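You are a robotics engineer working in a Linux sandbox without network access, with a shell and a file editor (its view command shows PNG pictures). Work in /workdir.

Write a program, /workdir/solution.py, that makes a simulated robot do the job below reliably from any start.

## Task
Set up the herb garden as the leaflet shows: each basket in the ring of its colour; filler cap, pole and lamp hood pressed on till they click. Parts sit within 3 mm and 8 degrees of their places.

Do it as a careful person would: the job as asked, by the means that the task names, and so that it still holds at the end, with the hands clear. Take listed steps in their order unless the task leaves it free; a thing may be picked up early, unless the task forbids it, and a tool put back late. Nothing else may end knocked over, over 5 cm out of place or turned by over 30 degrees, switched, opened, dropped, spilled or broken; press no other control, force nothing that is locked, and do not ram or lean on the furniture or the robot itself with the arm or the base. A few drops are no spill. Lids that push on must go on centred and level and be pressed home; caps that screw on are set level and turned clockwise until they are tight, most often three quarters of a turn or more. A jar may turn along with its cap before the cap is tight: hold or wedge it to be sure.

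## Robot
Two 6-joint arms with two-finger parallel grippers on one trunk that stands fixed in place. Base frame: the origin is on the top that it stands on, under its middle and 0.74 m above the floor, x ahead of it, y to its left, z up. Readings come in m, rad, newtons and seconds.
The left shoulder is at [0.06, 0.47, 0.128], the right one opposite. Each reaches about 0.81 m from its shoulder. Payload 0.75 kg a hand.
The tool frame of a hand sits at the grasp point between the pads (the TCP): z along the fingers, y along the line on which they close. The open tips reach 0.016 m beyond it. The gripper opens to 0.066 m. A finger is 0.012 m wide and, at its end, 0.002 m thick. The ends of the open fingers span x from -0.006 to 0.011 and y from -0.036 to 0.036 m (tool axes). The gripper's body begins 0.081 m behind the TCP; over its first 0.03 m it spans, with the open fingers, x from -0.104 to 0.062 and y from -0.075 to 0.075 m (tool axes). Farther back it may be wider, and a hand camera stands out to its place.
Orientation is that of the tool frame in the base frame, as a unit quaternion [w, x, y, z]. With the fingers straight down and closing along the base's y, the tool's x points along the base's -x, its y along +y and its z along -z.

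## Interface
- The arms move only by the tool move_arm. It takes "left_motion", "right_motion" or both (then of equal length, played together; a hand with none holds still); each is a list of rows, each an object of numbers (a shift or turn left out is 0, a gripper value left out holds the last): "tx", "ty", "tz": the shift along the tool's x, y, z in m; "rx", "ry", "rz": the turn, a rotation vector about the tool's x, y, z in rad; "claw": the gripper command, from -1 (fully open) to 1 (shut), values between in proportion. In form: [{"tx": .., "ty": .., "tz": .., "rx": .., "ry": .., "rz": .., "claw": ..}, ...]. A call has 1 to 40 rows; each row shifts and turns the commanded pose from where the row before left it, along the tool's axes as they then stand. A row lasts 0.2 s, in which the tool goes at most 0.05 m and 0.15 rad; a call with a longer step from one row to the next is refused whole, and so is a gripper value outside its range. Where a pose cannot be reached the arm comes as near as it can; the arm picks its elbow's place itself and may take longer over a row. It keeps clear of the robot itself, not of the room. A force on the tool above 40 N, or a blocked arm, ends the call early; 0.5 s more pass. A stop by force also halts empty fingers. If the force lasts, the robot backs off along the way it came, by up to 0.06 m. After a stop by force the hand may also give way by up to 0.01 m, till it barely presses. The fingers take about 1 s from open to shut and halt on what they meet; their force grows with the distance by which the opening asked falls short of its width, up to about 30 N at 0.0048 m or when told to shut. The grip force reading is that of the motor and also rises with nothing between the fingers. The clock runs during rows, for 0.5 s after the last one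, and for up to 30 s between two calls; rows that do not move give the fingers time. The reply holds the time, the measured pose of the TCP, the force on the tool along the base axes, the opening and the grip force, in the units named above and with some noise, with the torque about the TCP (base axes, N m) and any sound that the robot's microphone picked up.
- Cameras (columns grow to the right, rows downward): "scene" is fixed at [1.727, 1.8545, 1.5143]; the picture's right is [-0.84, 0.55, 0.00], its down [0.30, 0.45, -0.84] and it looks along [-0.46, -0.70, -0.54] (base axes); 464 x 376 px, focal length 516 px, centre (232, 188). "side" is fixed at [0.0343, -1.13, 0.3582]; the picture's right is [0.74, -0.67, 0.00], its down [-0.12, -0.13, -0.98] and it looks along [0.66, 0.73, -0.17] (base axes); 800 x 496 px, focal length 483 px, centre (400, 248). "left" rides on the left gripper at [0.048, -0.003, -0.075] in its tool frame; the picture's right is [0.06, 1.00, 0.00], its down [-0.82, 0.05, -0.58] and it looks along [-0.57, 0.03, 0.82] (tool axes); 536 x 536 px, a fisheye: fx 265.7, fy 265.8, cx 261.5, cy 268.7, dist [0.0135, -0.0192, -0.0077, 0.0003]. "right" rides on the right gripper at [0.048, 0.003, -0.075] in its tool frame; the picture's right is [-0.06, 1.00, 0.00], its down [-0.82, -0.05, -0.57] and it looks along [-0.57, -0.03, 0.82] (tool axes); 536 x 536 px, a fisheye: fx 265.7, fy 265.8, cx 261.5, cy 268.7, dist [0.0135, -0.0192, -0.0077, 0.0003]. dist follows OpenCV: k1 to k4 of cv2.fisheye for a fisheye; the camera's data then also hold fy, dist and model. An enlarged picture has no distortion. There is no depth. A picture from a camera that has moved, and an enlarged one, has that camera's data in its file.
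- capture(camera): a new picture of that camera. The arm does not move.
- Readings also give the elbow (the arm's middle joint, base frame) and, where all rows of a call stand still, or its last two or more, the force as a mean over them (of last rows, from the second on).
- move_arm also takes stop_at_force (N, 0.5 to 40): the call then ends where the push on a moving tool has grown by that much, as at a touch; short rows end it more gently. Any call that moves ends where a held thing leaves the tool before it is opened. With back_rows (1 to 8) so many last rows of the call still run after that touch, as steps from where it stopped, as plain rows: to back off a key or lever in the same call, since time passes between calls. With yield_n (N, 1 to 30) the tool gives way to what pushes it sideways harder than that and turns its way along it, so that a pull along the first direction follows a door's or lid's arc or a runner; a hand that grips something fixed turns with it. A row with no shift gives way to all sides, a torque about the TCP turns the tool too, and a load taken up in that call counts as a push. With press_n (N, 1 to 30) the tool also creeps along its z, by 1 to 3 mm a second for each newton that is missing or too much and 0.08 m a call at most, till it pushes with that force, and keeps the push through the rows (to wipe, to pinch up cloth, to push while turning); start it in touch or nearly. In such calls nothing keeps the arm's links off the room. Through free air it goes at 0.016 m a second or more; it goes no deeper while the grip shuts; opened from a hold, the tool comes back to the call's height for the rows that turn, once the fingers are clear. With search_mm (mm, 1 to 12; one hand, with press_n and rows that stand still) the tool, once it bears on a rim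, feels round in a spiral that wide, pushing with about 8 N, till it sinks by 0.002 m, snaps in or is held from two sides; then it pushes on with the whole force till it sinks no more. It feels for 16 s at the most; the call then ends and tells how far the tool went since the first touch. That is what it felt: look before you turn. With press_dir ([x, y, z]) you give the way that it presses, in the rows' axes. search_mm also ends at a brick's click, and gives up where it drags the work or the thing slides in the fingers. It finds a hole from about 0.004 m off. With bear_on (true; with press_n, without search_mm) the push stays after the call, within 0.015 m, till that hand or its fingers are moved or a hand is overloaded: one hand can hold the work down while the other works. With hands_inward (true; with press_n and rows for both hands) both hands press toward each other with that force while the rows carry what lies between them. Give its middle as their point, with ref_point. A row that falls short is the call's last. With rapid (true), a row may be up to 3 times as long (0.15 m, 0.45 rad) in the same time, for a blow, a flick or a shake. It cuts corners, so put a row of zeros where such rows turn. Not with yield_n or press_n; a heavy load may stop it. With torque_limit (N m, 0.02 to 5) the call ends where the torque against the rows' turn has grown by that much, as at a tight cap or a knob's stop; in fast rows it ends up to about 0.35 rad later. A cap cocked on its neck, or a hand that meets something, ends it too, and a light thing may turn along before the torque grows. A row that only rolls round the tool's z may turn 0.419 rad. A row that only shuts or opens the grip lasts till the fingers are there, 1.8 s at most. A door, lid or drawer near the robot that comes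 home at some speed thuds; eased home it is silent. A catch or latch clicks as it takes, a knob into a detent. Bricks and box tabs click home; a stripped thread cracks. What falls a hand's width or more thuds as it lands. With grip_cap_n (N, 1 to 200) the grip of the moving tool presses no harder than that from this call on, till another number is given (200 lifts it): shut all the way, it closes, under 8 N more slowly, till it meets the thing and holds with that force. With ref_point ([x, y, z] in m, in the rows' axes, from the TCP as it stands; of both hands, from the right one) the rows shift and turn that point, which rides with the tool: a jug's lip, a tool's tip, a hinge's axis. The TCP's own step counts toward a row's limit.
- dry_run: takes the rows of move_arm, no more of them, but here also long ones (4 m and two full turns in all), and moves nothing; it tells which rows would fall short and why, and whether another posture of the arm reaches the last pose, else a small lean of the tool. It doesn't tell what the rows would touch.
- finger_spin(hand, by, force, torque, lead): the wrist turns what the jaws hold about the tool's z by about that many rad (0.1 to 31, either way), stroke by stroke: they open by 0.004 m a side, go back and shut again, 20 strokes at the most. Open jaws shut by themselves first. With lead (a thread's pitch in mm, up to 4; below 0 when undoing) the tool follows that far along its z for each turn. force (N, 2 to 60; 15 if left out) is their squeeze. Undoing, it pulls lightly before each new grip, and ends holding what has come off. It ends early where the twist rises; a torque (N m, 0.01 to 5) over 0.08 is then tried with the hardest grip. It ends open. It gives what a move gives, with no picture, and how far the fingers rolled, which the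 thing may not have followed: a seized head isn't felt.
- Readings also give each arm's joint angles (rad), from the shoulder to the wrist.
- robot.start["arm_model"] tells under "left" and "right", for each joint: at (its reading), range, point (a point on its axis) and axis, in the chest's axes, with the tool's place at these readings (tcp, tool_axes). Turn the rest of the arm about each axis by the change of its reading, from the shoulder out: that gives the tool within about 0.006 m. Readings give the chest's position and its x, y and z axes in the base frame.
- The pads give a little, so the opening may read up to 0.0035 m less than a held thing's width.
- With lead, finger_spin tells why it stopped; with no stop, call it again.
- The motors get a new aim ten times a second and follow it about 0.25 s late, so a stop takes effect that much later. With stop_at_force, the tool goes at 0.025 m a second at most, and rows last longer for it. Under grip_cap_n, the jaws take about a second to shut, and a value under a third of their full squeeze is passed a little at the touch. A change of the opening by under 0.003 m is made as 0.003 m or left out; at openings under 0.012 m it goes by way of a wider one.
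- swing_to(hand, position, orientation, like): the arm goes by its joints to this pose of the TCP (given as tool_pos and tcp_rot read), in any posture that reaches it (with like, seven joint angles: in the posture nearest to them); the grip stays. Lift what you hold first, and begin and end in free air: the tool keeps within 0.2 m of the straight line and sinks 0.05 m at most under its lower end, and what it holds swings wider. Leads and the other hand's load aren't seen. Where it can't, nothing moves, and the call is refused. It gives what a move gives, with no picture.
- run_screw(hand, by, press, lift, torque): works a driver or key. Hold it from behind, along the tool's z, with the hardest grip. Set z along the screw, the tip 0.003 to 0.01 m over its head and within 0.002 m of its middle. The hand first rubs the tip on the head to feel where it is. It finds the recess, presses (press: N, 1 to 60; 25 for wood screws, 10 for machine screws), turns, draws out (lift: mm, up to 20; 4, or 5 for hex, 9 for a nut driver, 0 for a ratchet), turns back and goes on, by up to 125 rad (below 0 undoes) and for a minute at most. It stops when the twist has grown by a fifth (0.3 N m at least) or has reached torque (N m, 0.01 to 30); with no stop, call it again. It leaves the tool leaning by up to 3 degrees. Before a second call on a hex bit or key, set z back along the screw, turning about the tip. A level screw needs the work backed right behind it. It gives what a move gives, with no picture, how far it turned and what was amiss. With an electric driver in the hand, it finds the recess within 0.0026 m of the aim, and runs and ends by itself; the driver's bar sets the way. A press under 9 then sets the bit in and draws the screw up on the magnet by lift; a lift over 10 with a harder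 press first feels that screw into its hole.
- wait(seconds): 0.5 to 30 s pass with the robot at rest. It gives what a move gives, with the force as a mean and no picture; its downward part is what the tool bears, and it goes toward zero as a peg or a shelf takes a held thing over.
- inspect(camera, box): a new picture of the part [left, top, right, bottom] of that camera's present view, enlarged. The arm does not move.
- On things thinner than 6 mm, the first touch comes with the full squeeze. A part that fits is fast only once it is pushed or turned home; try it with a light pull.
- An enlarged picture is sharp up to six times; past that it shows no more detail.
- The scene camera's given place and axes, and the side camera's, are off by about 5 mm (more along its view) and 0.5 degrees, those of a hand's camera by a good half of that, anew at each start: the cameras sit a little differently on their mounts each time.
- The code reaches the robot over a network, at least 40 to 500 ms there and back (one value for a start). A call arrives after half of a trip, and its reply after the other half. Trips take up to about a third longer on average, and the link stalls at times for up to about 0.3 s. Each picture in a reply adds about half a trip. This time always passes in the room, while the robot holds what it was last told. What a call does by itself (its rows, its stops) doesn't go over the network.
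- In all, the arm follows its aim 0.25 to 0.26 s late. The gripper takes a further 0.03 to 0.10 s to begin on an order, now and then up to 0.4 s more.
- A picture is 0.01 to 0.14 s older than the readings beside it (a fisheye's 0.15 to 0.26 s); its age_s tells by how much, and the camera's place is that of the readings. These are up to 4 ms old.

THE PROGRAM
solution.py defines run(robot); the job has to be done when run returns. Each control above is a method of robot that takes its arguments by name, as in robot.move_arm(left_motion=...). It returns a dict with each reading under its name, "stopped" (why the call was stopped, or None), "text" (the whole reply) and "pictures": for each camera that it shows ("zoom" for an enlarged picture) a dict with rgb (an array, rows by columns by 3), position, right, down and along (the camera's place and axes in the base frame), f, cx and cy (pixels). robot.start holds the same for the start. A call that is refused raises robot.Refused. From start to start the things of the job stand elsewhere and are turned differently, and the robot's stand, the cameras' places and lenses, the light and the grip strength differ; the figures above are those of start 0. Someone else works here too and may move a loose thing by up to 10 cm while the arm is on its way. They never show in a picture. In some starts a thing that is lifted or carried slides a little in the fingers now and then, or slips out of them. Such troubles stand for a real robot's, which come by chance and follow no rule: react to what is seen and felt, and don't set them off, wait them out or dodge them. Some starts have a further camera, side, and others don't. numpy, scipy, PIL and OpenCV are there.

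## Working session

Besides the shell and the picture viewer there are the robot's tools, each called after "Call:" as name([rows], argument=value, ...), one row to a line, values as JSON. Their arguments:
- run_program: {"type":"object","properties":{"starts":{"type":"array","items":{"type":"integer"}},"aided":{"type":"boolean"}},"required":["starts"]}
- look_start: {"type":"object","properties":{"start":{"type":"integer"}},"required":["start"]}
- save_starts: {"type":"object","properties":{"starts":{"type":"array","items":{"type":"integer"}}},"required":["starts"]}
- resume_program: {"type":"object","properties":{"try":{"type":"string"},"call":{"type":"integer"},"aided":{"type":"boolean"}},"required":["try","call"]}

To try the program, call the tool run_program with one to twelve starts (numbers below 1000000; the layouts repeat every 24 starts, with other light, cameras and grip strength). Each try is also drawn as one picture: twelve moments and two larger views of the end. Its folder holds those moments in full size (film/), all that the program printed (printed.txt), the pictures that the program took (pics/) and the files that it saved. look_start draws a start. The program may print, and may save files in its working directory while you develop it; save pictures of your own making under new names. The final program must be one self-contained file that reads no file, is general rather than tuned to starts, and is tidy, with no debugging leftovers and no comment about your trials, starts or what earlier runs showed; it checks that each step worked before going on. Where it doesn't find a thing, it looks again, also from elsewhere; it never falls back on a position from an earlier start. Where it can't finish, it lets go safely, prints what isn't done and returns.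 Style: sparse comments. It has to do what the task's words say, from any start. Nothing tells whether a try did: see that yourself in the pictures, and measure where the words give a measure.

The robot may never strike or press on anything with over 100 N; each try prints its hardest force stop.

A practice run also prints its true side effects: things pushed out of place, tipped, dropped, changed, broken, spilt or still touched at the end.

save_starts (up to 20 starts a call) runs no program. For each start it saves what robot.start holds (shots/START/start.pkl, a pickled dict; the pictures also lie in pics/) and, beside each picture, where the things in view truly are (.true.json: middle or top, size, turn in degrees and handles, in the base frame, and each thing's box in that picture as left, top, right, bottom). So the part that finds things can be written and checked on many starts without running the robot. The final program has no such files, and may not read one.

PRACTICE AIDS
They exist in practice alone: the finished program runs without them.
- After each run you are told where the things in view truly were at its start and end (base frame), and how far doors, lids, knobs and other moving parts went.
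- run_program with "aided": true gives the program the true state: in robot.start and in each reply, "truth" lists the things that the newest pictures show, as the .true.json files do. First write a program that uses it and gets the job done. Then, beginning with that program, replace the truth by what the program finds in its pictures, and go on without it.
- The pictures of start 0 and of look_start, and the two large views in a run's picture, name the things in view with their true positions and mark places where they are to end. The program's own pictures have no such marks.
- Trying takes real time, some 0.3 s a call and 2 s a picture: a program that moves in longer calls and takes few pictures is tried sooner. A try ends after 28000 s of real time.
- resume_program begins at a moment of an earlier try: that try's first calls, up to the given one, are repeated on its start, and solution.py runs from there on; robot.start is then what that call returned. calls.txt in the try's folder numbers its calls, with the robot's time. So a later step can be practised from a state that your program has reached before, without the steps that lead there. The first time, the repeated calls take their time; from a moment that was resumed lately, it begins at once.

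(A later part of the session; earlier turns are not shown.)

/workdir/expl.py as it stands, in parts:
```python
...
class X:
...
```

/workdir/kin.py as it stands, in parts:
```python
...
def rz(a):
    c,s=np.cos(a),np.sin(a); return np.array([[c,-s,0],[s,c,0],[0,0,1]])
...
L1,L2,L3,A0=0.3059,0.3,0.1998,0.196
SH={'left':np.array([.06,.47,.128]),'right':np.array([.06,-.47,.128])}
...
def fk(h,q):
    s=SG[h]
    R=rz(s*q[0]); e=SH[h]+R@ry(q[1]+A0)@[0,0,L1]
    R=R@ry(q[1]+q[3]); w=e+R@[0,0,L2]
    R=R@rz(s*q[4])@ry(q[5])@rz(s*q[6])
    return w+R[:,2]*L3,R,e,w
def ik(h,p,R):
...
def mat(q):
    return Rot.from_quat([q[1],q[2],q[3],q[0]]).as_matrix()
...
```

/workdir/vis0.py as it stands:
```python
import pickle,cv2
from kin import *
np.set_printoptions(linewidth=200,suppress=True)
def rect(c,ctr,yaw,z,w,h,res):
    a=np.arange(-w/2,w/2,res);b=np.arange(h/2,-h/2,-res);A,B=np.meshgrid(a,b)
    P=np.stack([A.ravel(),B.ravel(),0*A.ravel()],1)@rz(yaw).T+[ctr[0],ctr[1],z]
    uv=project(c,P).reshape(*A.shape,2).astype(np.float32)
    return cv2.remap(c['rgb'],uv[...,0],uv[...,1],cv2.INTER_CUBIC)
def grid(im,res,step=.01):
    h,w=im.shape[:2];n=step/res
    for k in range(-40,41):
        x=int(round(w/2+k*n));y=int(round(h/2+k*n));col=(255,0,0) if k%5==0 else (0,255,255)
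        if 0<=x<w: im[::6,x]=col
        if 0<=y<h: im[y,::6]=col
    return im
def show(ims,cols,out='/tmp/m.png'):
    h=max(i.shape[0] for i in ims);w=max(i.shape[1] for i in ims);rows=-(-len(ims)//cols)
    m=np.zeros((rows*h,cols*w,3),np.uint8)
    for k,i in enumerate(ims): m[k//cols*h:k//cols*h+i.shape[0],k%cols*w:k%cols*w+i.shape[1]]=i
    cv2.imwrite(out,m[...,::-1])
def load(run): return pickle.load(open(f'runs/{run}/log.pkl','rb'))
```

View /tmp/m.png

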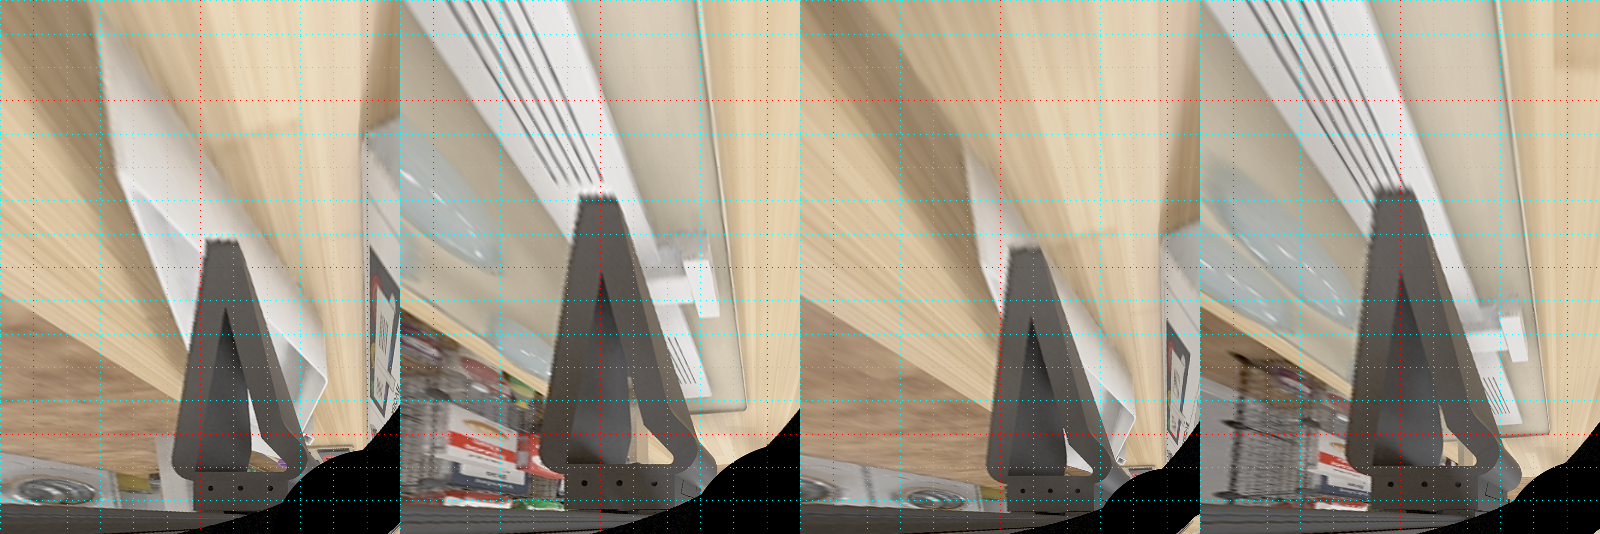

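```bash
cd /workdir; cat > eng.py <<'E'
import cv2, pickle
from kin import *
def pose(R=np.eye(3), p=(0,0,0)):
    T=np.eye(4); T[:3,:3]=R; T[:3,3]=p; return T
def flat(x,y,z,yaw=0.): return pose(rz(yaw),(x,y,z))
def inv(T): return pose(T[:3,:3].T,-T[:3,:3].T@T[:3,3])
def apply(T,P): return np.asarray(P)@T[:3,:3].T+T[:3,3]
def twist(v): return pose(cv2.Rodrigues(np.array(v[3:6],float))[0],v[:3])
def untwist(T): return np.r_[T[:3,3],Rot.from_matrix(T[:3,:3]).as_rotvec()]
class Shot:
    def __init__(s,pic):
        s.rgb=pic['rgb'].astype(np.float32); s.c=pic
        R=Rot.from_matrix(np.array([pic['right'],pic['down'],pic['along']]).T).as_matrix()
        s.read=pose(R,pic['position']); s.dist=pic.get('dist')
        s.f=np.array([pic['f'],pic.get('fy',pic['f'])]); s.mid=np.array([pic['cx'],pic['cy']])
    def pixels(s,P):
        if s.dist is None: return s.mid+s.f*P[...,:2]/np.maximum(P[...,2:],1e-3)
        r=np.hypot(P[...,0],P[...,1])+1e-12; t=np.arctan2(r,P[...,2]); k=s.dist; u=np.minimum(t*t,1.5)
        return s.mid+s.f*P[...,:2]*(t*(1+u*(k[0]+u*(k[1]+u*(k[2]+u*k[3]))))/r)[...,None]
    def sample(s,uv,img=None):
        img=s.rgb if img is None else img
        m=(uv.reshape(-1,uv.shape[-2],2)-PIX).astype(np.float32)
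        return cv2.remap(img,m,None,cv2.INTER_LINEAR).reshape(uv.shape[:-1]+img.shape[2:])
    def inside(s,uv,m=4):
        ok=(uv>m).all(-1)&(uv[...,0]<s.rgb.shape[1]-m)&(uv[...,1]<s.rgb.shape[0]-m)
        if s.dist is not None: ok&=np.linalg.norm(uv-s.mid,axis=-1)<282
        return ok
PIX=0.5
def E(P,T,N,W):
    P=np.atleast_2d(P); b=lambda a:np.broadcast_to(a,P.shape)
    return np.stack([P,b(T),b(N),b(W)],1).astype(float)
def line(a,b,N,W,n,trim=.06):
    a,b=np.array(a,float),np.array(b,float)
    return E(a+np.linspace(trim,1-trim,n)[:,None]*(b-a),(b-a)/np.linalg.norm(b-a),N,W)
def circle(c,r,W,n,a0=0,a1=2*np.pi,out=1):
    a=a0+(a1-a0)*(np.arange(n)+.5)/n; d=np.stack([np.cos(a),np.sin(a),0*a],1)
    return E(c+r*d,d[:,[1,0,2]]*[-1,1,0],out*d,W)
def normals(sh,T,e):
    P=apply(T,e[:,0]); uv=sh.pixels(P)
    t=sh.pixels(P+e[:,1]@T[:3,:3].T*1e-4)-uv; t/=np.linalg.norm(t,axis=1)[:,None]+1e-12
    n=t[:,::-1]*[1,-1]; o=sh.pixels(P+e[:,2]@T[:3,:3].T*1e-4)-uv
    return uv,t,n*np.where((n*o).sum(1)<0,-1,1)[:,None]
def measure(sh,T,e,span,least=4.,mask=None):
    uv,t,n=normals(sh,T,e); k=np.arange(-span-3,span+3.1,.5)
    at=uv[:,None]+k[:,None]*n[:,None]
    s=sum(sh.sample(at+a*t[:,None]) for a in (-1.5,-.5,.5,1.5))/4
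    g=(s[:,:-4]+s[:,1:-3]-s[:,3:-1]-s[:,4:])/2
    W=e[:,3]; free=~W.any(1)
    g=np.where(free[:,None],np.linalg.norm(g,axis=2)/1.7,np.einsum('nkc,nc->nk',g,W)); k=k[2:-2]
    peak=(g[:,1:-1]>=g[:,:-2])&(g[:,1:-1]>g[:,2:])
    i=np.argmax(g[:,1:-1]*peak*np.exp(-.7*(k[1:-1]/span)**2),1)+1; r=np.arange(len(e))
    a,b,c=g[r,i-1],g[r,i],g[r,i+1]
    d=k[i]+.25*np.clip((a-c)/np.minimum(a-2*b+c,-1e-6),-1,1)
    seen=sh.inside(uv)
    if mask is not None: seen&=sh.sample(uv[None],mask)[0]<.5
    return uv+d[:,None]*n,n,seen&peak[r,i-1]&(b>least),seen
def ba(shots,Ts,model,names,th,spans=(6,3,2,2),free=(),prior=None,masks=None,least=4.,verbose=True):
    "model(params,eye)->edges; Ts: object pose in camera frame"
    from scipy.optimize import least_squares
    from scipy.sparse import lil_matrix
    th=dict(th); Ts=list(Ts); nf=len(free)
    for span in spans:
        M=[]
        for i,(sh,T) in enumerate(zip(shots,Ts)):
            eye=inv(T)[:3,3]; e=model(th,eye); tg,n,ok,seen=measure(sh,T,e,span,least,None if masks is None else masks[i]); M.append((eye,tg,n,ok))
        def res(x):
            t=dict(th); t.update({k:th[k]+x[j] for j,k in enumerate(free)}); out=[]
            for i,(sh,(eye,tg,n,ok)) in enumerate(zip(shots,M)):
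                T=Ts[i]@twist(x[nf+6*i:nf+6*i+6])
                out.append(((sh.pixels(apply(T,model(t,eye)[ok,0]))-tg[ok])*n[ok]).sum(1))
                out.append(x[nf+6*i:nf+6*i+6]*10 if prior is None else prior(i,T))
            out.append(x[:nf]*20)
            return np.concatenate(out)
        x0=np.zeros(nf+6*len(Ts)); r0=res(x0); S=lil_matrix((len(r0),len(x0))); S[:,:nf]=1; j=0
        for i,m in enumerate(M): n=m[3].sum()+6; S[j:j+n,nf+6*i:nf+6*i+6]=1; j+=n
        from scipy.optimize._numdiff import approx_derivative,group_columns
        gr=group_columns(S); x=x0
        for it in range(5):
            r=res(x); J=approx_derivative(res,x,method='2-point',abs_step=1e-6,sparsity=(S,gr)).toarray()
            w=1/(1+(r/(span/5))**2); j=0
            for m in M: j+=m[3].sum(); w[j:j+6]=1; j+=6
            x=x-np.linalg.solve(J.T@(J*w[:,None]),J.T@(w*r))
        th.update({k:th[k]+x[j] for j,k in enumerate(free)})
        Ts=[T@twist(x[nf+6*i:nf+6*i+6]) for i,T in enumerate(Ts)]
    if verbose: print('mad px',np.median(abs(res(x))).round(3),{k:round(float(th[k])*1e3,2) for k in free})
    return Ts,th
def draw(sh,T,e,scale=1,im=None,col=(255,0,255),span=None):
    if im is None: im=cv2.resize(sh.rgb.astype(np.uint8),None,fx=scale,fy=scale,interpolation=cv2.INTER_CUBIC)
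    for u in sh.pixels(apply(T,e[:,0]))*scale:
        if abs(u).max()<5000: cv2.circle(im,(int(u[0]*16-8),int(u[1]*16-8)),14,col,-1,cv2.LINE_AA,4)
    return im
LUMA=np.ones(3)/3; ANY=np.zeros(3)
E
cat > m_deck.py <<'E'
from eng import *
from vis0 import show,load
COL={'green':(-.6,1,-.4),'yellow':(.5,.5,-1),'red':(1,-.5,-.5),'purple':(.45,-1,.55),'blue':(-1,0,1)}
th=dict(greenx=-.09,greeny=-.03,yellowx=0,yellowy=-.03,redx=.09,redy=-.03,purplex=-.045,purpley=.03,bluex=.045,bluey=.03,ro=.029,ri=.0155,fx=.106,fy=.036,fr=.009)
def deck(t,eye,plate=True):
    e=[]
    for k,w in COL.items():
        c=[t[k+'x'],t[k+'y'],0]; e+=[circle(c,t['ro'],w,36),circle(c,t['ri'],w,20,out=-1)]
    e.append(circle([t['fx'],t['fy'],0],t['fr'],ANY,12))
    if plate:
      for s in(-1,1):
        if s*eye[1]<.0625: e.append(line([-.135,s*.0625,0],[.135,s*.0625,0],[0,s,0],ANY,30))
        if s*eye[0]<.135: e.append(line([s*.135,-.0625,0],[s*.135,.0625,0],[s,0,0],ANY,20))
    return np.concatenate(e)
def coarse(sh,T0,e,rng=.04,step=.003,d=2.5):
    uv,t,n=normals(sh,T0,e); g=np.arange(-rng,rng+1e-9,step); O=np.array([(a,b,0) for a in g for b in g])
    uv=sh.pixels(apply(T0,e[None,:,0]+O[:,None]))
    f=np.einsum('knc,nc->kn',sh.sample(uv-d*n)-sh.sample(uv+d*n),e[:,3])
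    sc=np.clip(f,-20,20).mean(1); return T0@pose(p=O[sc.argmax()])
if __name__=='__main__':
  for run,D in(('008_start0',flat(.422,-.233,.016,np.radians(94))),('008_start1',flat(.405,-.225,.016,np.radians(90)))):
    L=load(run); C=[e for e in L if e['kind']=='cap' and e['h']=='right'][:22]
    S=[Shot(e['pic']) for e in C]; Ts=[inv(s.read)@D for s in S]
    Ts=[coarse(s,T,deck(th,inv(T)[:3,3],False),d=5) for s,T in zip(S,Ts)]
    Ts,_=ba(S,Ts,lambda t,e:deck(t,e,False),None,th,(14,10,6,3))
    Ts,t=ba(S,Ts,deck,None,th,(4,3,2,2),list(th))
    pickle.dump([(e['read'],s.read,D@inv(T)) for e,s,T in zip(C,S,Ts)],open(f'/tmp/cal_{run}_right.pkl','wb'))
    for e,s,T in zip(C,S,Ts):
        v=untwist(inv(s.read)@D@inv(T)); 
        R=mat(e['read']['right_tcp_rot']); Tt=pose(R,e['read']['right_tool_pos']); Tt2=D@inv(T)@inv(s.read)@Tt
        print(np.array(e['read']['right_joint angles'])[[0,1,3,4,5,6]].round(2),((Tt2[:3,3]-Tt[:3,3])*1e3).round(1),np.degrees(untwist(inv(Tt)@Tt2)[3:]).round(1))
  show([draw(s,T,deck(t,inv(T)[:3,3])) for s,T in list(zip(S,Ts))[:6]],3)
E
python3 m_deck.py
```

```text
mad px 0.423 {}
mad px 0.088 {'greenx': -90.32, 'greeny': -28.43, 'yellowx': -0.14, 'yellowy': -28.4, 'redx': 90.12, 'redy': -28.34, 'purplex': -45.21, 'purpley': 29.76, 'bluex': 45.09, 'bluey': 29.81, 'ro': 29.15, 'ri': 15.29, 'fx': 110.07, 'fy': 33.9, 'fr': 9.77}
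[ 0.74 -0.15  2.26 -0.3   0.59  0.56] [ 1.5 10.4 -1. ] [ 2.3 -2.2 -5.5]
[ 0.46  0.04  1.96  0.28  0.95 -0.93] [-0.1  0.  -7.7] [ 3.3  4.2 -3.9]
[0.58 0.28 1.55 0.01 1.36 0.26] [ 4.8  2.1 -4.6] [ 6.6 -1.9 -1.6]
[ 0.53  0.11  1.76  0.21  1.12 -0.86] [ 1.9  0.2 -7.4] [ 3.9  4.5 -3. ]
[ 0.44  0.    2.04  0.34  0.72 -0.71] [-2.2  4.1 -7.5] [ 3.2  2.6 -4.9]
[ 0.61  0.23  1.54  0.    1.36 -0.08] [ 4.7  2.3 -4.1] [ 6.7  0.3 -1.7]
[ 0.65  0.34  1.43 -0.12  1.5  -0.82] [ 5.8  1.3 -1.6] [ 5.2  4.7 -0.9]
[ 0.38 -0.27  2.39  0.66  0.45 -0.93] [-4.6  6.8 -8. ] [ 1.5  2.  -5.7]
[ 0.62 -0.17  2.06 -0.1   0.85  0.24] [ 3.8  5.9 -1.7] [ 4.3 -1.7 -4.5]
[ 0.6   0.31  1.41 -0.    1.45  0.47] [ 5.1  3.7 -4.3] [ 6.1 -3.3 -1.1]
[ 0.68  0.15  1.65 -0.1   1.19  0.54] [ 5.1  5.4 -2.2] [ 5.1 -3.5 -2.8]
[ 0.55  0.09  1.69  0.06  1.19 -0.27] [ 3.8  2.  -4.5] [ 5.8  1.3 -2.7]
[ 0.57  0.26  1.59  0.    1.31 -0.22] [ 4.5  1.5 -3.9] [ 6.6  1.1 -2. ]
[ 0.6   0.24  1.53 -0.02  1.35  0.28] [ 5.   3.3 -3.8] [ 6.4 -2.1 -1.8]
[ 0.5  -0.08  1.91  0.18  1.03 -0.53] [ 2.1  1.5 -6.3] [ 4.8  2.6 -3.5]
[ 0.6   0.32  1.52 -0.01  1.31  0.5 ] [ 5.   3.3 -4.2] [ 5.8 -3.4 -2. ]
[ 0.49 -0.32  2.37  0.24  0.52 -0.39] [-1.3  6.5 -5. ] [ 2.6  0.7 -5.7]
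[0.58 0.32 1.55 0.02 1.33 0.42] [ 4.6  2.3 -4.6] [ 6.2 -3.  -1.8]
[ 0.34 -0.12  2.    0.37  1.04 -1.04] [-0.4 -1.1 -9.1] [ 2.9  4.7 -3.3]
[ 0.52  0.12  1.67  0.05  1.32 -0.71] [ 4.6  0.1 -4.3] [ 5.3  4.  -2. ]
[ 0.48  0.2   1.72  0.16  1.2  -1.34] [ 2.7 -1.6 -6.4] [ 1.7  6.  -2.6]
[ 0.55  0.19  1.66  0.07  1.17 -0.45] [ 3.3  2.  -5.1] [ 5.6  2.5 -2.8]
mad px 0.418 {}
mad px 0.094 {'greenx': -90.2, 'greeny': -28.29, 'yellowx': -0.09, 'yellowy': -28.26, 'redx': 90.15, 'redy': -28.22, 'purplex': -45.13, 'purpley': 29.87, 'bluex': 45.09, 'bluey': 29.92, 'ro': 29.12, 'ri': 15.31, 'fx': 109.95, 'fy': 34.0, 'fr': 9.68}
[ 0.74 -0.14  2.26 -0.3   0.59  0.56] [ 5.2 -8.1 -7.2] [0.9 2.4 2.9]
[ 0.46  0.04  1.96  0.28  0.95 -0.93] [ 2.4 -2.3 -4.3] [-2.5  0.7  2.5]
[0.58 0.28 1.55 0.01 1.36 0.26] [ 0.9 -6.  -2.5] [-0.5  2.8  2.1]
[ 0.53  0.11  1.76  0.21  1.12 -0.86] [ 2.6 -3.7 -3.9] [-2.6  0.9  2.3]
[ 0.44  0.    2.04  0.34  0.72 -0.71] [ 2.7 -1.8 -5.7] [-2.2  1.3  2.7]
[ 0.61  0.23  1.54  0.    1.36 -0.09] [ 1.8 -6.3 -3.1] [-1.4  2.5  2.1]
[ 0.65  0.34  1.43 -0.12  1.5  -0.82] [ 2.8 -6.6 -2.1] [-2.6  0.8  1.9]
[ 0.38 -0.27  2.39  0.65  0.44 -0.91] [ 3.6  1.7 -6. ] [-2.2  1.   2.8]
[ 0.62 -0.17  2.06 -0.1   0.85  0.23] [ 2.6 -6.3 -7.1] [-0.1  2.5  2.7]
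[ 0.6   0.31  1.4  -0.    1.45  0.47] [ 0.7 -6.1 -2.7] [0.2 2.8 2. ]
[ 0.68  0.15  1.65 -0.11  1.19  0.55] [ 1.6 -7.1 -4.6] [0.4 2.7 2.3]
[ 0.55  0.09  1.69  0.06  1.19 -0.27] [ 2.3 -5.3 -4.5] [-1.7  2.1  2.3]
[ 0.57  0.26  1.58  0.    1.32 -0.22] [ 1.5 -5.8 -2.9] [-1.7  2.3  2.1]
[ 0.6   0.25  1.53 -0.02  1.35  0.28] [ 0.9 -6.2 -3.3] [-0.4  2.8  2.1]
[ 0.5  -0.08  1.91  0.18  1.03 -0.53] [ 2.2 -3.6 -4.9] [-2.   1.6  2.5]
[ 0.6   0.31  1.53 -0.01  1.3   0.5 ] [ 0.8 -5.8 -3.1] [0.3 2.9 2.2]
[ 0.48 -0.32  2.37  0.26  0.52 -0.4 ] [ 3.4 -1.9 -7.9] [-1.4  1.9  2.8]
[0.58 0.32 1.55 0.02 1.33 0.42] [ 0.8 -5.9 -2.2] [0.  2.9 2.1]
[ 0.33 -0.12  2.    0.38  1.04 -1.04] [ 2.1 -1.1 -4.1] [-2.6  0.4  2.4]
[ 0.52  0.12  1.67  0.05  1.31 -0.71] [ 1.9 -4.7 -3.6] [-2.3  1.2  2.1]
[ 0.48  0.2   1.72  0.16  1.2  -1.34] [ 2.4 -3.3 -3.4] [-2.7 -0.6  2.2]
[ 0.56  0.2   1.66  0.07  1.17 -0.45] [ 2.2 -5.1 -3.8] [-2.   1.8  2.3]
```

```bash
cd /workdir
cat > calfit.py <<'E'
from eng import *
from scipy.optimize import least_squares
import sys
np.set_printoptions(linewidth=200,suppress=True)
I=[0,1,3,4,5,6]
def F(h,q): p,R,e,w=fk(h,q); return pose(R,p)
def run(fn,h,use):
    D=pickle.load(open(fn,'rb'))
    Q=[];X=[]
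    for r,cr,ct in D:
        T=pose(mat(r[h+'_tcp_rot']),r[h+'_tool_pos']); X.append(inv(T)@cr)
    X0=X[0]@twist(np.mean([untwist(inv(X[0])@x) for x in X],0))
    print('spread of cam-vs-tool reading',(np.std([untwist(inv(X0)@x) for x in X],0)*1e3).round(2))
    for r,cr,ct in D:
        T=cr@inv(X0); Q.append(ik(h,T[:3,3],T[:3,:3]))
    def res(x,raw=False):
        out=[]
        for q,(r,cr,ct) in zip(Q,D):
            q=q.copy(); p,R,e,w=fk(h,q); rad=lambda a:np.hypot(*(a-SH[h])[:2])
            q[I]+=x[:6]; q[1]+=x[18]*(rad(w)-.4); q[3]+=x[19]*(rad(w)-rad(e)-.3); q[5]+=x[20]*(rad(p)-rad(w))
            T=twist(x[12:18])@F(h,q)@twist(x[6:12])@X0
            d=inv(T)@ct; d=X0@d@inv(X0)
            out.append(untwist(d)*[1e3,1e3,1e3,200,200,200])
        if raw: return np.array(out)
        return np.r_[np.ravel(out),x/use]
    s=least_squares(res,np.zeros(21),x_scale=use)
    print('off deg',np.degrees(s.x[:6]).round(2),'mount',(s.x[6:9]*1e3).round(1),np.degrees(s.x[9:12]).round(2),'base',(s.x[12:15]*1e3).round(1),np.degrees(s.x[15:18]).round(2),'sag',s.x[18:].round(3))
    r=res(s.x,True); print('rms mm',r[:,:3].std(0).round(2),'deg',np.degrees(r[:,3:].std(0)/200).round(2))
    return r
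if __name__=='__main__':
  for s in (0,1):
    fn=f'/tmp/cal_008_start{s}_right.pkl'; t=1e-7
    run(fn,'right',np.array([.1]*6+[.003]*3+[.005]*3+[.001,.001,.001,t,t,.01]+[t]*3))
    run(fn,'right',np.array([.1]*6+[.003]*3+[.005]*3+[.001,.001,.001,t,t,.01]+[.2]*3))
    run(fn,'right',np.array([.1]*6+[.02]*3+[.1]*3+[.02]*3+[.1]*3+[.2]*3))
E
python3 calfit.py
```

```text
spread of cam-vs-tool reading [0.31 0.27 0.22 0.84 0.98 0.81]
off deg [ 2.35  0.85 -0.3  -6.51 -0.67  2.13] mount [0.8 1.7 0.2] [0.5  0.03 0.01] base [-0.2  1.8 -0.2] [-0.   -0.    0.07] sag [ 0.  0. -0.]
rms mm [0.37 0.35 0.32] deg [0.19 0.14 0.07]
spread of cam-vs-tool reading [0.31 0.27 0.22 0.84 0.98 0.81]
off deg [ 2.33  0.79 -0.15 -6.54 -0.67  2.19] mount [ 0.7  1.8 -0.4] [0.48 0.01 0.01] base [-0.2  1.8 -0.4] [-0.   -0.    0.14] sag [-0.002 -0.003 -0.044]
rms mm [0.39 0.39 0.31] deg [0.17 0.1  0.07]
spread of cam-vs-tool reading [0.31 0.27 0.22 0.84 0.98 0.81]
off deg [ 1.42  0.4   0.3  -6.03 -0.68  0.83] mount [ 1.1  1.6 -0.3] [ 0.17 -0.08  0.83] base [-1.7  3.3 -6.2] [-0.56 -0.45  0.58] sag [ 0.013  0.    -0.021]
rms mm [0.16 0.17 0.11] deg [0.04 0.05 0.03]
spread of cam-vs-tool reading [0.3  0.33 0.19 0.86 0.71 0.92]
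off deg [-1.6   0.02 -0.04  1.13  2.6   1.31] mount [ 1.1 -1.3  2.7] [-0.07 -0.06  0.  ] base [ 0.4 -0.2 -0.7] [0.   0.   1.02] sag [ 0. -0. -0.]
rms mm [0.18 0.25 0.21] deg [0.1  0.1  0.04]
spread of cam-vs-tool reading [0.3  0.33 0.19 0.86 0.71 0.92]
off deg [-1.62 -0.02 -0.    1.13  2.61  1.33] mount [ 1.1 -1.3  2.8] [-0.07 -0.06  0.  ] base [ 0.4 -0.2 -0.7] [0.   0.   1.05] sag [ 0.004 -0.005 -0.002]
rms mm [0.19 0.25 0.21] deg [0.09 0.09 0.04]
spread of cam-vs-tool reading [0.3  0.33 0.19 0.86 0.71 0.92]
off deg [-1.11 -0.4  -0.07  0.87  2.81  0.79] mount [ 1.  -1.4  1.7] [0.1  0.   0.79] base [ 2.6  0.5 -0.9] [0.22 0.4  0.72] sag [ 0.008 -0.001 -0.016]
rms mm [0.17 0.15 0.15] deg [0.04 0.05 0.02]
```

```bash
cd /workdir
cat > m_tank.py <<'E'
from eng import *
from vis0 import show,load
from m_deck import coarse
WH=np.array([-1.,0,1])
th=dict(a=.135,b=.0625,h=.075,a0=.135,b0=.0625,ai=.132,bi=.0595)
def tank(t,eye,inner=False):
    e=[]
    for ax,L,W,L0,Li in((0,t['a'],.0625,t['a0'],t['ai']),(1,t['b'],.135,t['b0'],t['bi'])):
        for s in(-1,1):
            n=np.eye(3)[ax]*s; u=np.eye(3)[1-ax]*(W-.005); out=s*eye[ax]>(.135,.0625)[ax]
            c=n*L0 if out else n*L+[0,0,t['h']]
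            l=line(c-u,c+u,n,WH,int(W*300),.02)
            if ax==1 and s==1: l=l[abs(np.linspace(-1,1,len(l)))>.3]
            e.append(l)
            if out and inner: c=n*Li+[0,0,t['h']]; e.append(line(c-u,c+u,-n,LUMA,int(W*300),.02))
    for sx in(-1,1):
        for sy in(-1,1):
            if (sx*eye[0]>.135)!=(sy*eye[1]>.0625):
                r=.008; c=np.array([sx*(.135-r),sy*(.0625-r),0]); d=(eye-c)*[1,1,0]; d/=np.linalg.norm(d); n=np.array([-d[1],d[0],0]); n*=np.sign(n@[sx,sy,0])
                e.append(line(c+n*r,c+n*r+[0,0,.075],n,WH,10,.15))
    return np.concatenate(e)
if __name__=='__main__':
  import calfit
  for run,D in(('008_start0',flat(.483,.097,0,np.radians(138))@pose(p=[0,-.0135,0])),('008_start1',flat(.502,.09,0,np.radians(147))@pose(p=[0,-.0135,0]))):
    L=load(run); C=[e for e in L if e['kind']=='cap' and e['h']=='left'][:16]
    S=[Shot(e['pic']) for e in C]; Ts=[inv(s.read)@D for s in S]
    masks=[cv2.dilate((cv2.GaussianBlur(s.rgb,(0,0),1.5).max(2)<62).astype(np.float32),np.ones((9,9))) for s in S]
    Ts=[coarse(s,T,tank(th,inv(T)[:3,3]),d=6) for s,T in zip(S,Ts)]
    Ts,_=ba(S,Ts,tank,None,th,(20,14,10,6,3),masks=masks)
    Ts,t=ba(S,Ts,lambda t,e:tank(t,e,True),None,th,(4,3,2,2),['ai','bi'],masks=masks)
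    fn=f'/tmp/cal_{run}_left.pkl'
    pickle.dump([(e['read'],s.read,D@inv(T)) for e,s,T in zip(C,S,Ts)],open(fn,'wb'))
    t_=1e-7
    calfit.run(fn,'left',np.array([.1]*6+[.003]*3+[.005]*3+[.001,.001,.001,t_,t_,.01]+[t_]*3))
    if run=='008_start0':
        from vis0 import rect,grid
        Z=[e for e in L if e['kind']=='zoom' and e['h']=='left'][:6]
        ims=[]
        for i,z,c,w in((3,.075,(0,.076),.05),(2,.075,(0,.076),.05),(3,.011,(0,.01),.1),(2,.011,(0,.01),.1),(9,.011,(0,.01),.1),(12,.011,(0,.01),.1),(9,.075,(0,.076),.05),(12,.075,(0,.076),.05)):
            T=inv(Ts[i]); c0=dict(Z[i]['pic'] if i<6 else C[i]['pic'],position=T[:3,3],right=T[:3,0],down=T[:3,1],along=T[:3,2])
            ims.append(grid(rect(c0,c,0,z,w,w,w/400),w/400))
        show(ims,4)
E
python3 m_tank.py
```

```text
mad px 0.089 {}
mad px 0.079 {'ai': 131.61, 'bi': 58.79}
spread of cam-vs-tool reading [0.18 0.37 0.51 0.81 0.75 1.05]
off deg [-0.66  2.43 -1.23  3.65 -1.09 -1.45] mount [  0.8   1.7 -16.6] [ 0.13 -0.06  0.  ] base [-0.5  0.  -1.9] [-0.    0.    1.27] sag [-0.  0. -0.]
rms mm [ 8.1  10.14  4.88] deg [1.42 0.93 0.99]
mad px 0.193 {}
mad px 0.184 {'ai': 131.62, 'bi': 57.53}
spread of cam-vs-tool reading [0.2  0.41 0.51 0.74 0.58 0.67]
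off deg [ 1.9   0.78 -0.55 -0.67 -2.95  0.  ] mount [-7.   5.2 -3.1] [-0.12  1.   -0.  ] base [-0.3  3.7  1.4] [ 0.   -0.    1.69] sag [-0.  0. -0.]
rms mm [2.2  4.4  3.02] deg [1.06 0.81 0.68]
```

View /tmp/m.png

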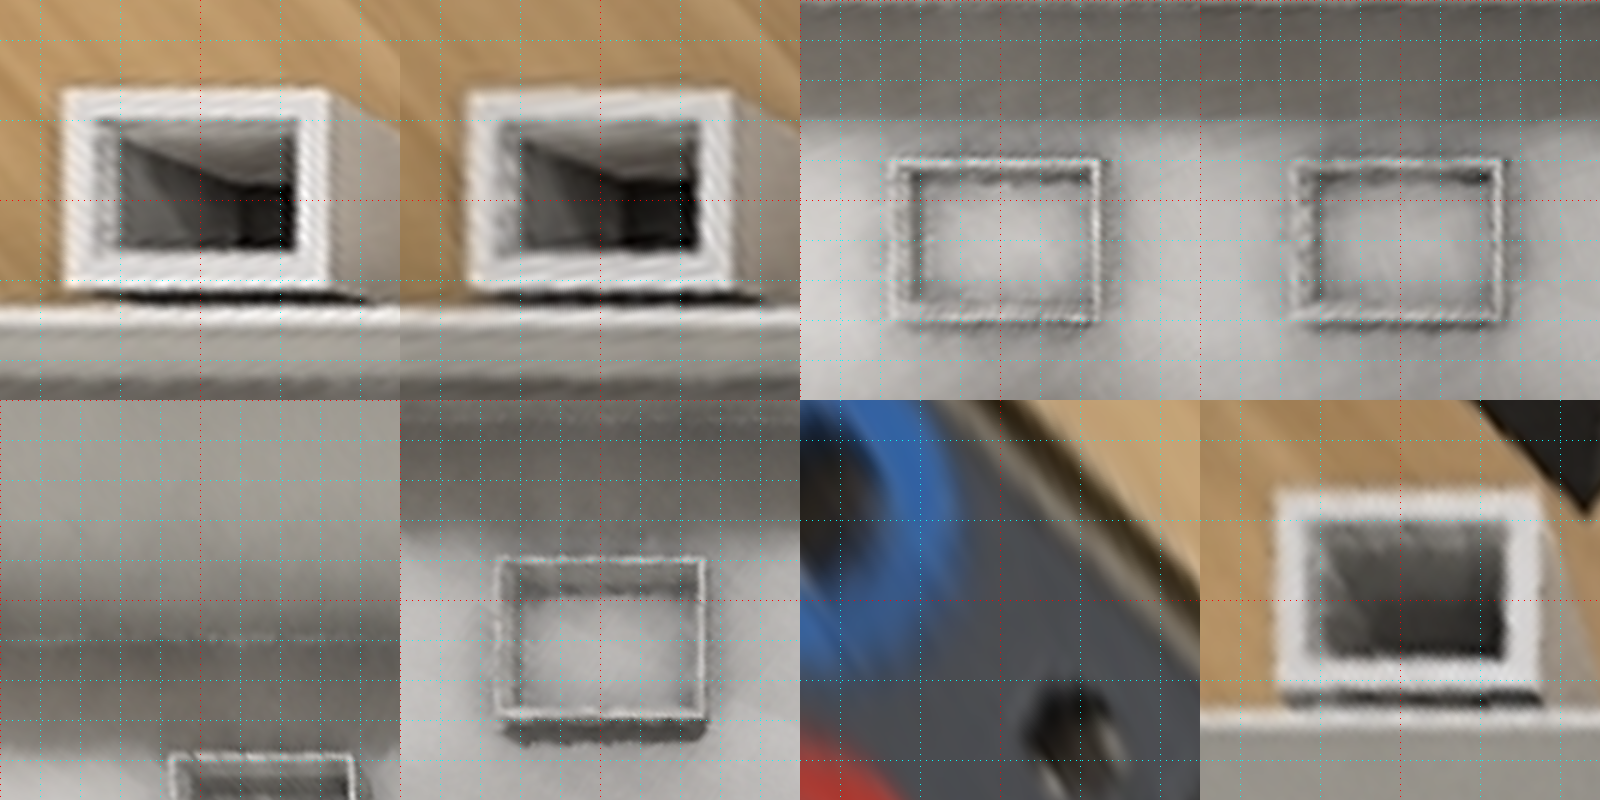

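```bash
cd /workdir; python3 - <<'E'
from vis0 import *
from eng import pose,inv,untwist,twist,Shot
I=[0,1,3,4,5,6]
Xs={'left':[],'right':[]}
for run in ('007_start0','008_start0','008_start1'):
  L=load(run)
  for h in('right','left'):
    rows=[];prev=None
    for e in L:
        if e['h']!=h: continue
        if e['kind']=='cap':
            r=e['read'];Xs[h].append(inv(pose(mat(r[h+'_tcp_rot']),r[h+'_tool_pos']))@Shot(e['pic']).read)
        if e['kind'] not in('swing','move'): continue
        r=e['r'];qc=ik(h,*e['cmd']);q=ik(h,r[h+'_tool_pos'],mat(r[h+'_tcp_rot']))
        if prev is not None: rows.append((q,q-qc,q-prev))
        prev=q
    if len(rows)<5: continue
    Q,Er,D=map(np.array,zip(*rows))
    P=[fk(h,q) for q in Q]; rad=lambda a:np.hypot(*(a-SH[h])[:2])*np.sign((a-SH[h])[:2]@(P[0][3]-SH[h])[:2])
    re=np.array([L1*np.sin(q[1]+A0) for q in Q]);rw=np.array([L2*np.sin(q[1]+q[3]) for q in Q]);rt=np.array([rad(p[0])-rad(p[3]) for p in P])
    print(run,h)
    for j in I:
        m=abs(D[:,j])>(.004 if '007' in run else .02);s=np.sign(D[:,j]);A=[np.ones(len(Q)),-s]
        if '008' in run:
          if j==1:A=[re,rw+.4*rt,-s]
          if j==3:A=[rw+.4*rt,-s]
          if j==5:A=[np.ones(len(Q)),rt,-s]
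        A=np.array(A).T[m];c=np.linalg.lstsq(A,Er[m,j],rcond=None)[0]
        print('  J',j,m.sum(),(c*1e3).round(1),'rms',((A@c-Er[m,j]).std()*1e3).round(1))
for h in Xs:
    X=Xs[h];X0=X[0]@twist(np.mean([untwist(inv(X[0])@x) for x in X],0));print(h,X0.round(5))
E
```

```text
007_start0 right
  J 0 23 [0.8 4.9] rms 1.3
  J 1 22 [19.  12.8] rms 1.2
  J 3 43 [12.3  9.8] rms 2.2
  J 4 31 [-0.2  2.4] rms 3.2
  J 5 39 [0.8 2.5] rms 2.5
  J 6 43 [0.9 3.9] rms 4.3
008_start0 right
  J 0 22 [0.2 5.6] rms 1.7
  J 1 23 [48.3 34.9 11.3] rms 2.3
  J 3 25 [30.6 10.5] rms 2.3
  J 4 22 [0.6 3.6] rms 3.9
  J 5 24 [-0.2 58.6  2.7] rms 2.7
  J 6 24 [-1.1  6.5] rms 5.4
008_start0 left
  J 0 20 [0.3 3.6] rms 1.3
  J 1 19 [41.6 35.5 11.8] rms 3.1
  J 3 21 [33.9 10.2] rms 4.2
  J 4 18 [-2.1  4.8] rms 3.1
  J 5 22 [ 0.8 23.1  3.2] rms 3.9
  J 6 23 [-0.4  7. ] rms 2.5
008_start1 right
  J 0 22 [0.3 4.9] rms 1.8
  J 1 23 [47.  35.7 10.7] rms 1.7
  J 3 25 [30.5 10. ] rms 2.4
  J 4 23 [-2.1  4.7] rms 3.8
  J 5 24 [-0.2 25.   3.8] rms 3.2
  J 6 24 [1.6 7.9] rms 4.0
008_start1 left
  J 0 20 [0.3 3.9] rms 1.5
  J 1 19 [53.3 32.2 11.6] rms 2.2
  J 3 21 [31.8  8.5] rms 3.0
  J 4 17 [-1.8  4.7] rms 2.5
  J 5 22 [ 0.4 41.   2.3] rms 2.5
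  J 6 23 [0.2 5.6] rms 2.7
left [[ 0.05937 -0.81661 -0.57413  0.04771]
 [ 0.99824  0.04844  0.03434 -0.00387]
 [-0.00023 -0.57515  0.81805 -0.07577]
 [ 0.       0.       0.       1.     ]]
right [[-0.06007 -0.81661 -0.57406  0.04788]
 [ 0.99819 -0.04901 -0.03473  0.00288]
 [ 0.00023 -0.57511  0.81808 -0.07653]
 [ 0.       0.       0.       1.     ]]
```

```bash
cd /workdir; python3 - <<'E'
from vis0 import *
from eng import pose,inv,untwist,twist,Shot
for run in ('008_start0','008_start1'):
  L=load(run);st=pickle.load(open(f'shots/{run[-1]}/start.pkl','rb'))
  for h in SH:
    X=[(inv(pose(mat(e['read'][h+'_tcp_rot']),e['read'][h+'_tool_pos']))@Shot(e['pic']).read)[:3,3]*1e3 for e in L if e['kind']=='cap' and e['h']==h]
    print(run,h,np.mean(X,0).round(2),np.std(X,0).round(2),(inv(pose(mat(st[h+'_tcp_rot']),st[h+'_tool_pos']))@Shot(st['pictures'][h]).read)[:3,3].round(4),np.round(X[-5:],1).tolist())
  W=[(np.array(a['r'][a['h']+'_tool_pos'])-b['r'][b['h']+'_tool_pos'])*1e3 for a,b in zip(L,L[1:]) if b['kind']=='wait']
  print('swing->wait',np.std(W,0).round(2),np.abs(W).max(0))
  print([e['r']['clock'] for e in L if 'clock' in e['r']][:8])
E
grep -n "" runs/008_start0/calls.txt | sed -n 1,8p
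```

```text
008_start0 left [ 47.47  -3.8  -75.69] [0.8  0.56 0.28] [ 0.0483 -0.0039 -0.0754] [[48.3, -3.8, -75.9], [48.4, -3.9, -75.9], [48.4, -3.9, -75.7], [48.3, -4.0, -75.8], [48.4, -3.9, -75.7]]
008_start0 right [ 47.87   2.76 -76.41] [0.46 0.3  0.21] [ 0.0477  0.0024 -0.0763] [[47.7, 3.4, -76.5], [48.3, 2.8, -76.6], [47.3, 2.5, -76.1], [46.9, 2.7, -75.8], [49.2, 2.6, -76.8]]
swing->wait [0.32 0.27 0.36] [0.9 0.7 1.2]
[1.9, 4.0, 5.4, 8.8, 10.1, 13.2, 14.5, 17.4]
008_start1 left [ 47.95  -3.94 -75.84] [0.87 0.75 0.21] [ 0.0489 -0.0038 -0.0758] [[49.1, -3.6, -75.9], [49.0, -3.6, -76.1], [49.1, -3.6, -75.7], [49.1, -3.6, -75.7], [49.0, -4.0, -75.7]]
008_start1 right [ 47.89   3.   -76.66] [0.41 0.28 0.16] [ 0.048   0.0027 -0.0766] [[47.5, 3.2, -76.9], [47.9, 3.2, -76.6], [47.4, 2.9, -76.7], [47.2, 3.1, -76.5], [48.7, 2.8, -76.8]]
swing->wait [0.32 0.31 0.37] [0.9 0.8 1.2]
[1.8, 3.7, 4.9, 7.5, 8.7, 11.0, 12.2, 14.6]
1:1 1.9 s swing_to
2:2 4.0 s swing_to
3:3 5.4 s wait
4:4 5.8 s capture
5:5 6.3 s inspect
6:6 8.8 s swing_to
7:7 10.1 s wait
8:8 10.5 s capture
```

```bash
cd /workdir
cat > m_fing.py <<'E'
from eng import *
from vis0 import show,load
th=dict(xf=-.006,xn=.006,zt=.016,xb=-.016,ox=.016,oy=.012,tk=.002)
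def fingers(t,gap):
    e=[]
    for s in(-1,1):
        y=s*gap/2
        e+=[line([t['xf'],y,t['zt']],[t['xb'],y,-.05],[-1,-s,0],-LUMA,24,.03),
            line([t['xf'],y,t['zt']],[t['xn'],y,t['zt']],[0,-s,1],-LUMA,8,.15),
            line([t['xn'],y+s*t['tk'],t['zt']],[t['ox'],y+s*t['oy'],-.02],[1,s,0],-LUMA,20,.05)]
    return np.concatenate(e)
S=[];G=[];T0=[];name=[]
for s in range(24):
    st=pickle.load(open(f'shots/{s}/start.pkl','rb'))
    for h in SH:
        sh=Shot(st['pictures'][h]);S.append(sh);G.append(.066);T0.append(inv(sh.read)@pose(mat(st[h+'_tcp_rot']),st[h+'_tool_pos']));name.append((s,h))
def coarse(sh,T,e):
    uv,t,n=normals(sh,T,e); g=np.arange(-.006,.0061,.0007); O=np.array([(a,b,c) for a in g for b in g for c in g[::2]])
    uv=sh.pixels(apply(T,e[None,:,0]+O[:,None]))
    f=np.einsum('knc,nc->kn',sh.sample(uv-2*n)-sh.sample(uv+2*n),e[:,3])
    return T@pose(p=O[np.clip(f,-20,20).mean(1).argmax()])
Ts=[coarse(s,T,fingers(th,.066)) for s,T in zip(S,T0)]
pr=lambda i,T:untwist(inv(T0[i])@T)/[.002,.002,.002,.005,.005,.005]*.15
Ts,t=ba(S,Ts,lambda t,e:fingers(t,.066),None,th,(8,6,4,3,2,2,2),['xf','xn','zt','xb','ox','oy','tk'],prior=pr)
D=np.array([untwist(inv(a)@b) for a,b in zip(T0,Ts)])*1e3
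print(D[::2].mean(0).round(2),D[::2].std(0).round(2));print(D[1::2].mean(0).round(2),D[1::2].std(0).round(2))
ims=[draw(S[i],Ts[i],fingers(t,.066),2)[380:800,130:930] for i in (0,3,5,6)]
show(ims,2)
E
python3 m_fing.py
```

```text
mad px 0.067 {'xf': -1.54, 'xn': 8.34, 'zt': 15.41, 'xb': -12.37, 'ox': 17.37, 'oy': 10.5, 'tk': 1.81}
[ 0.22 -0.13 -0.01 -4.18  0.76 -1.15] [2.29 1.91 1.73 5.67 6.37 4.36]
[-0.22  0.03 -0.02  6.17  0.53  0.71] [1.95 1.71 2.5  6.55 5.75 3.47]
```

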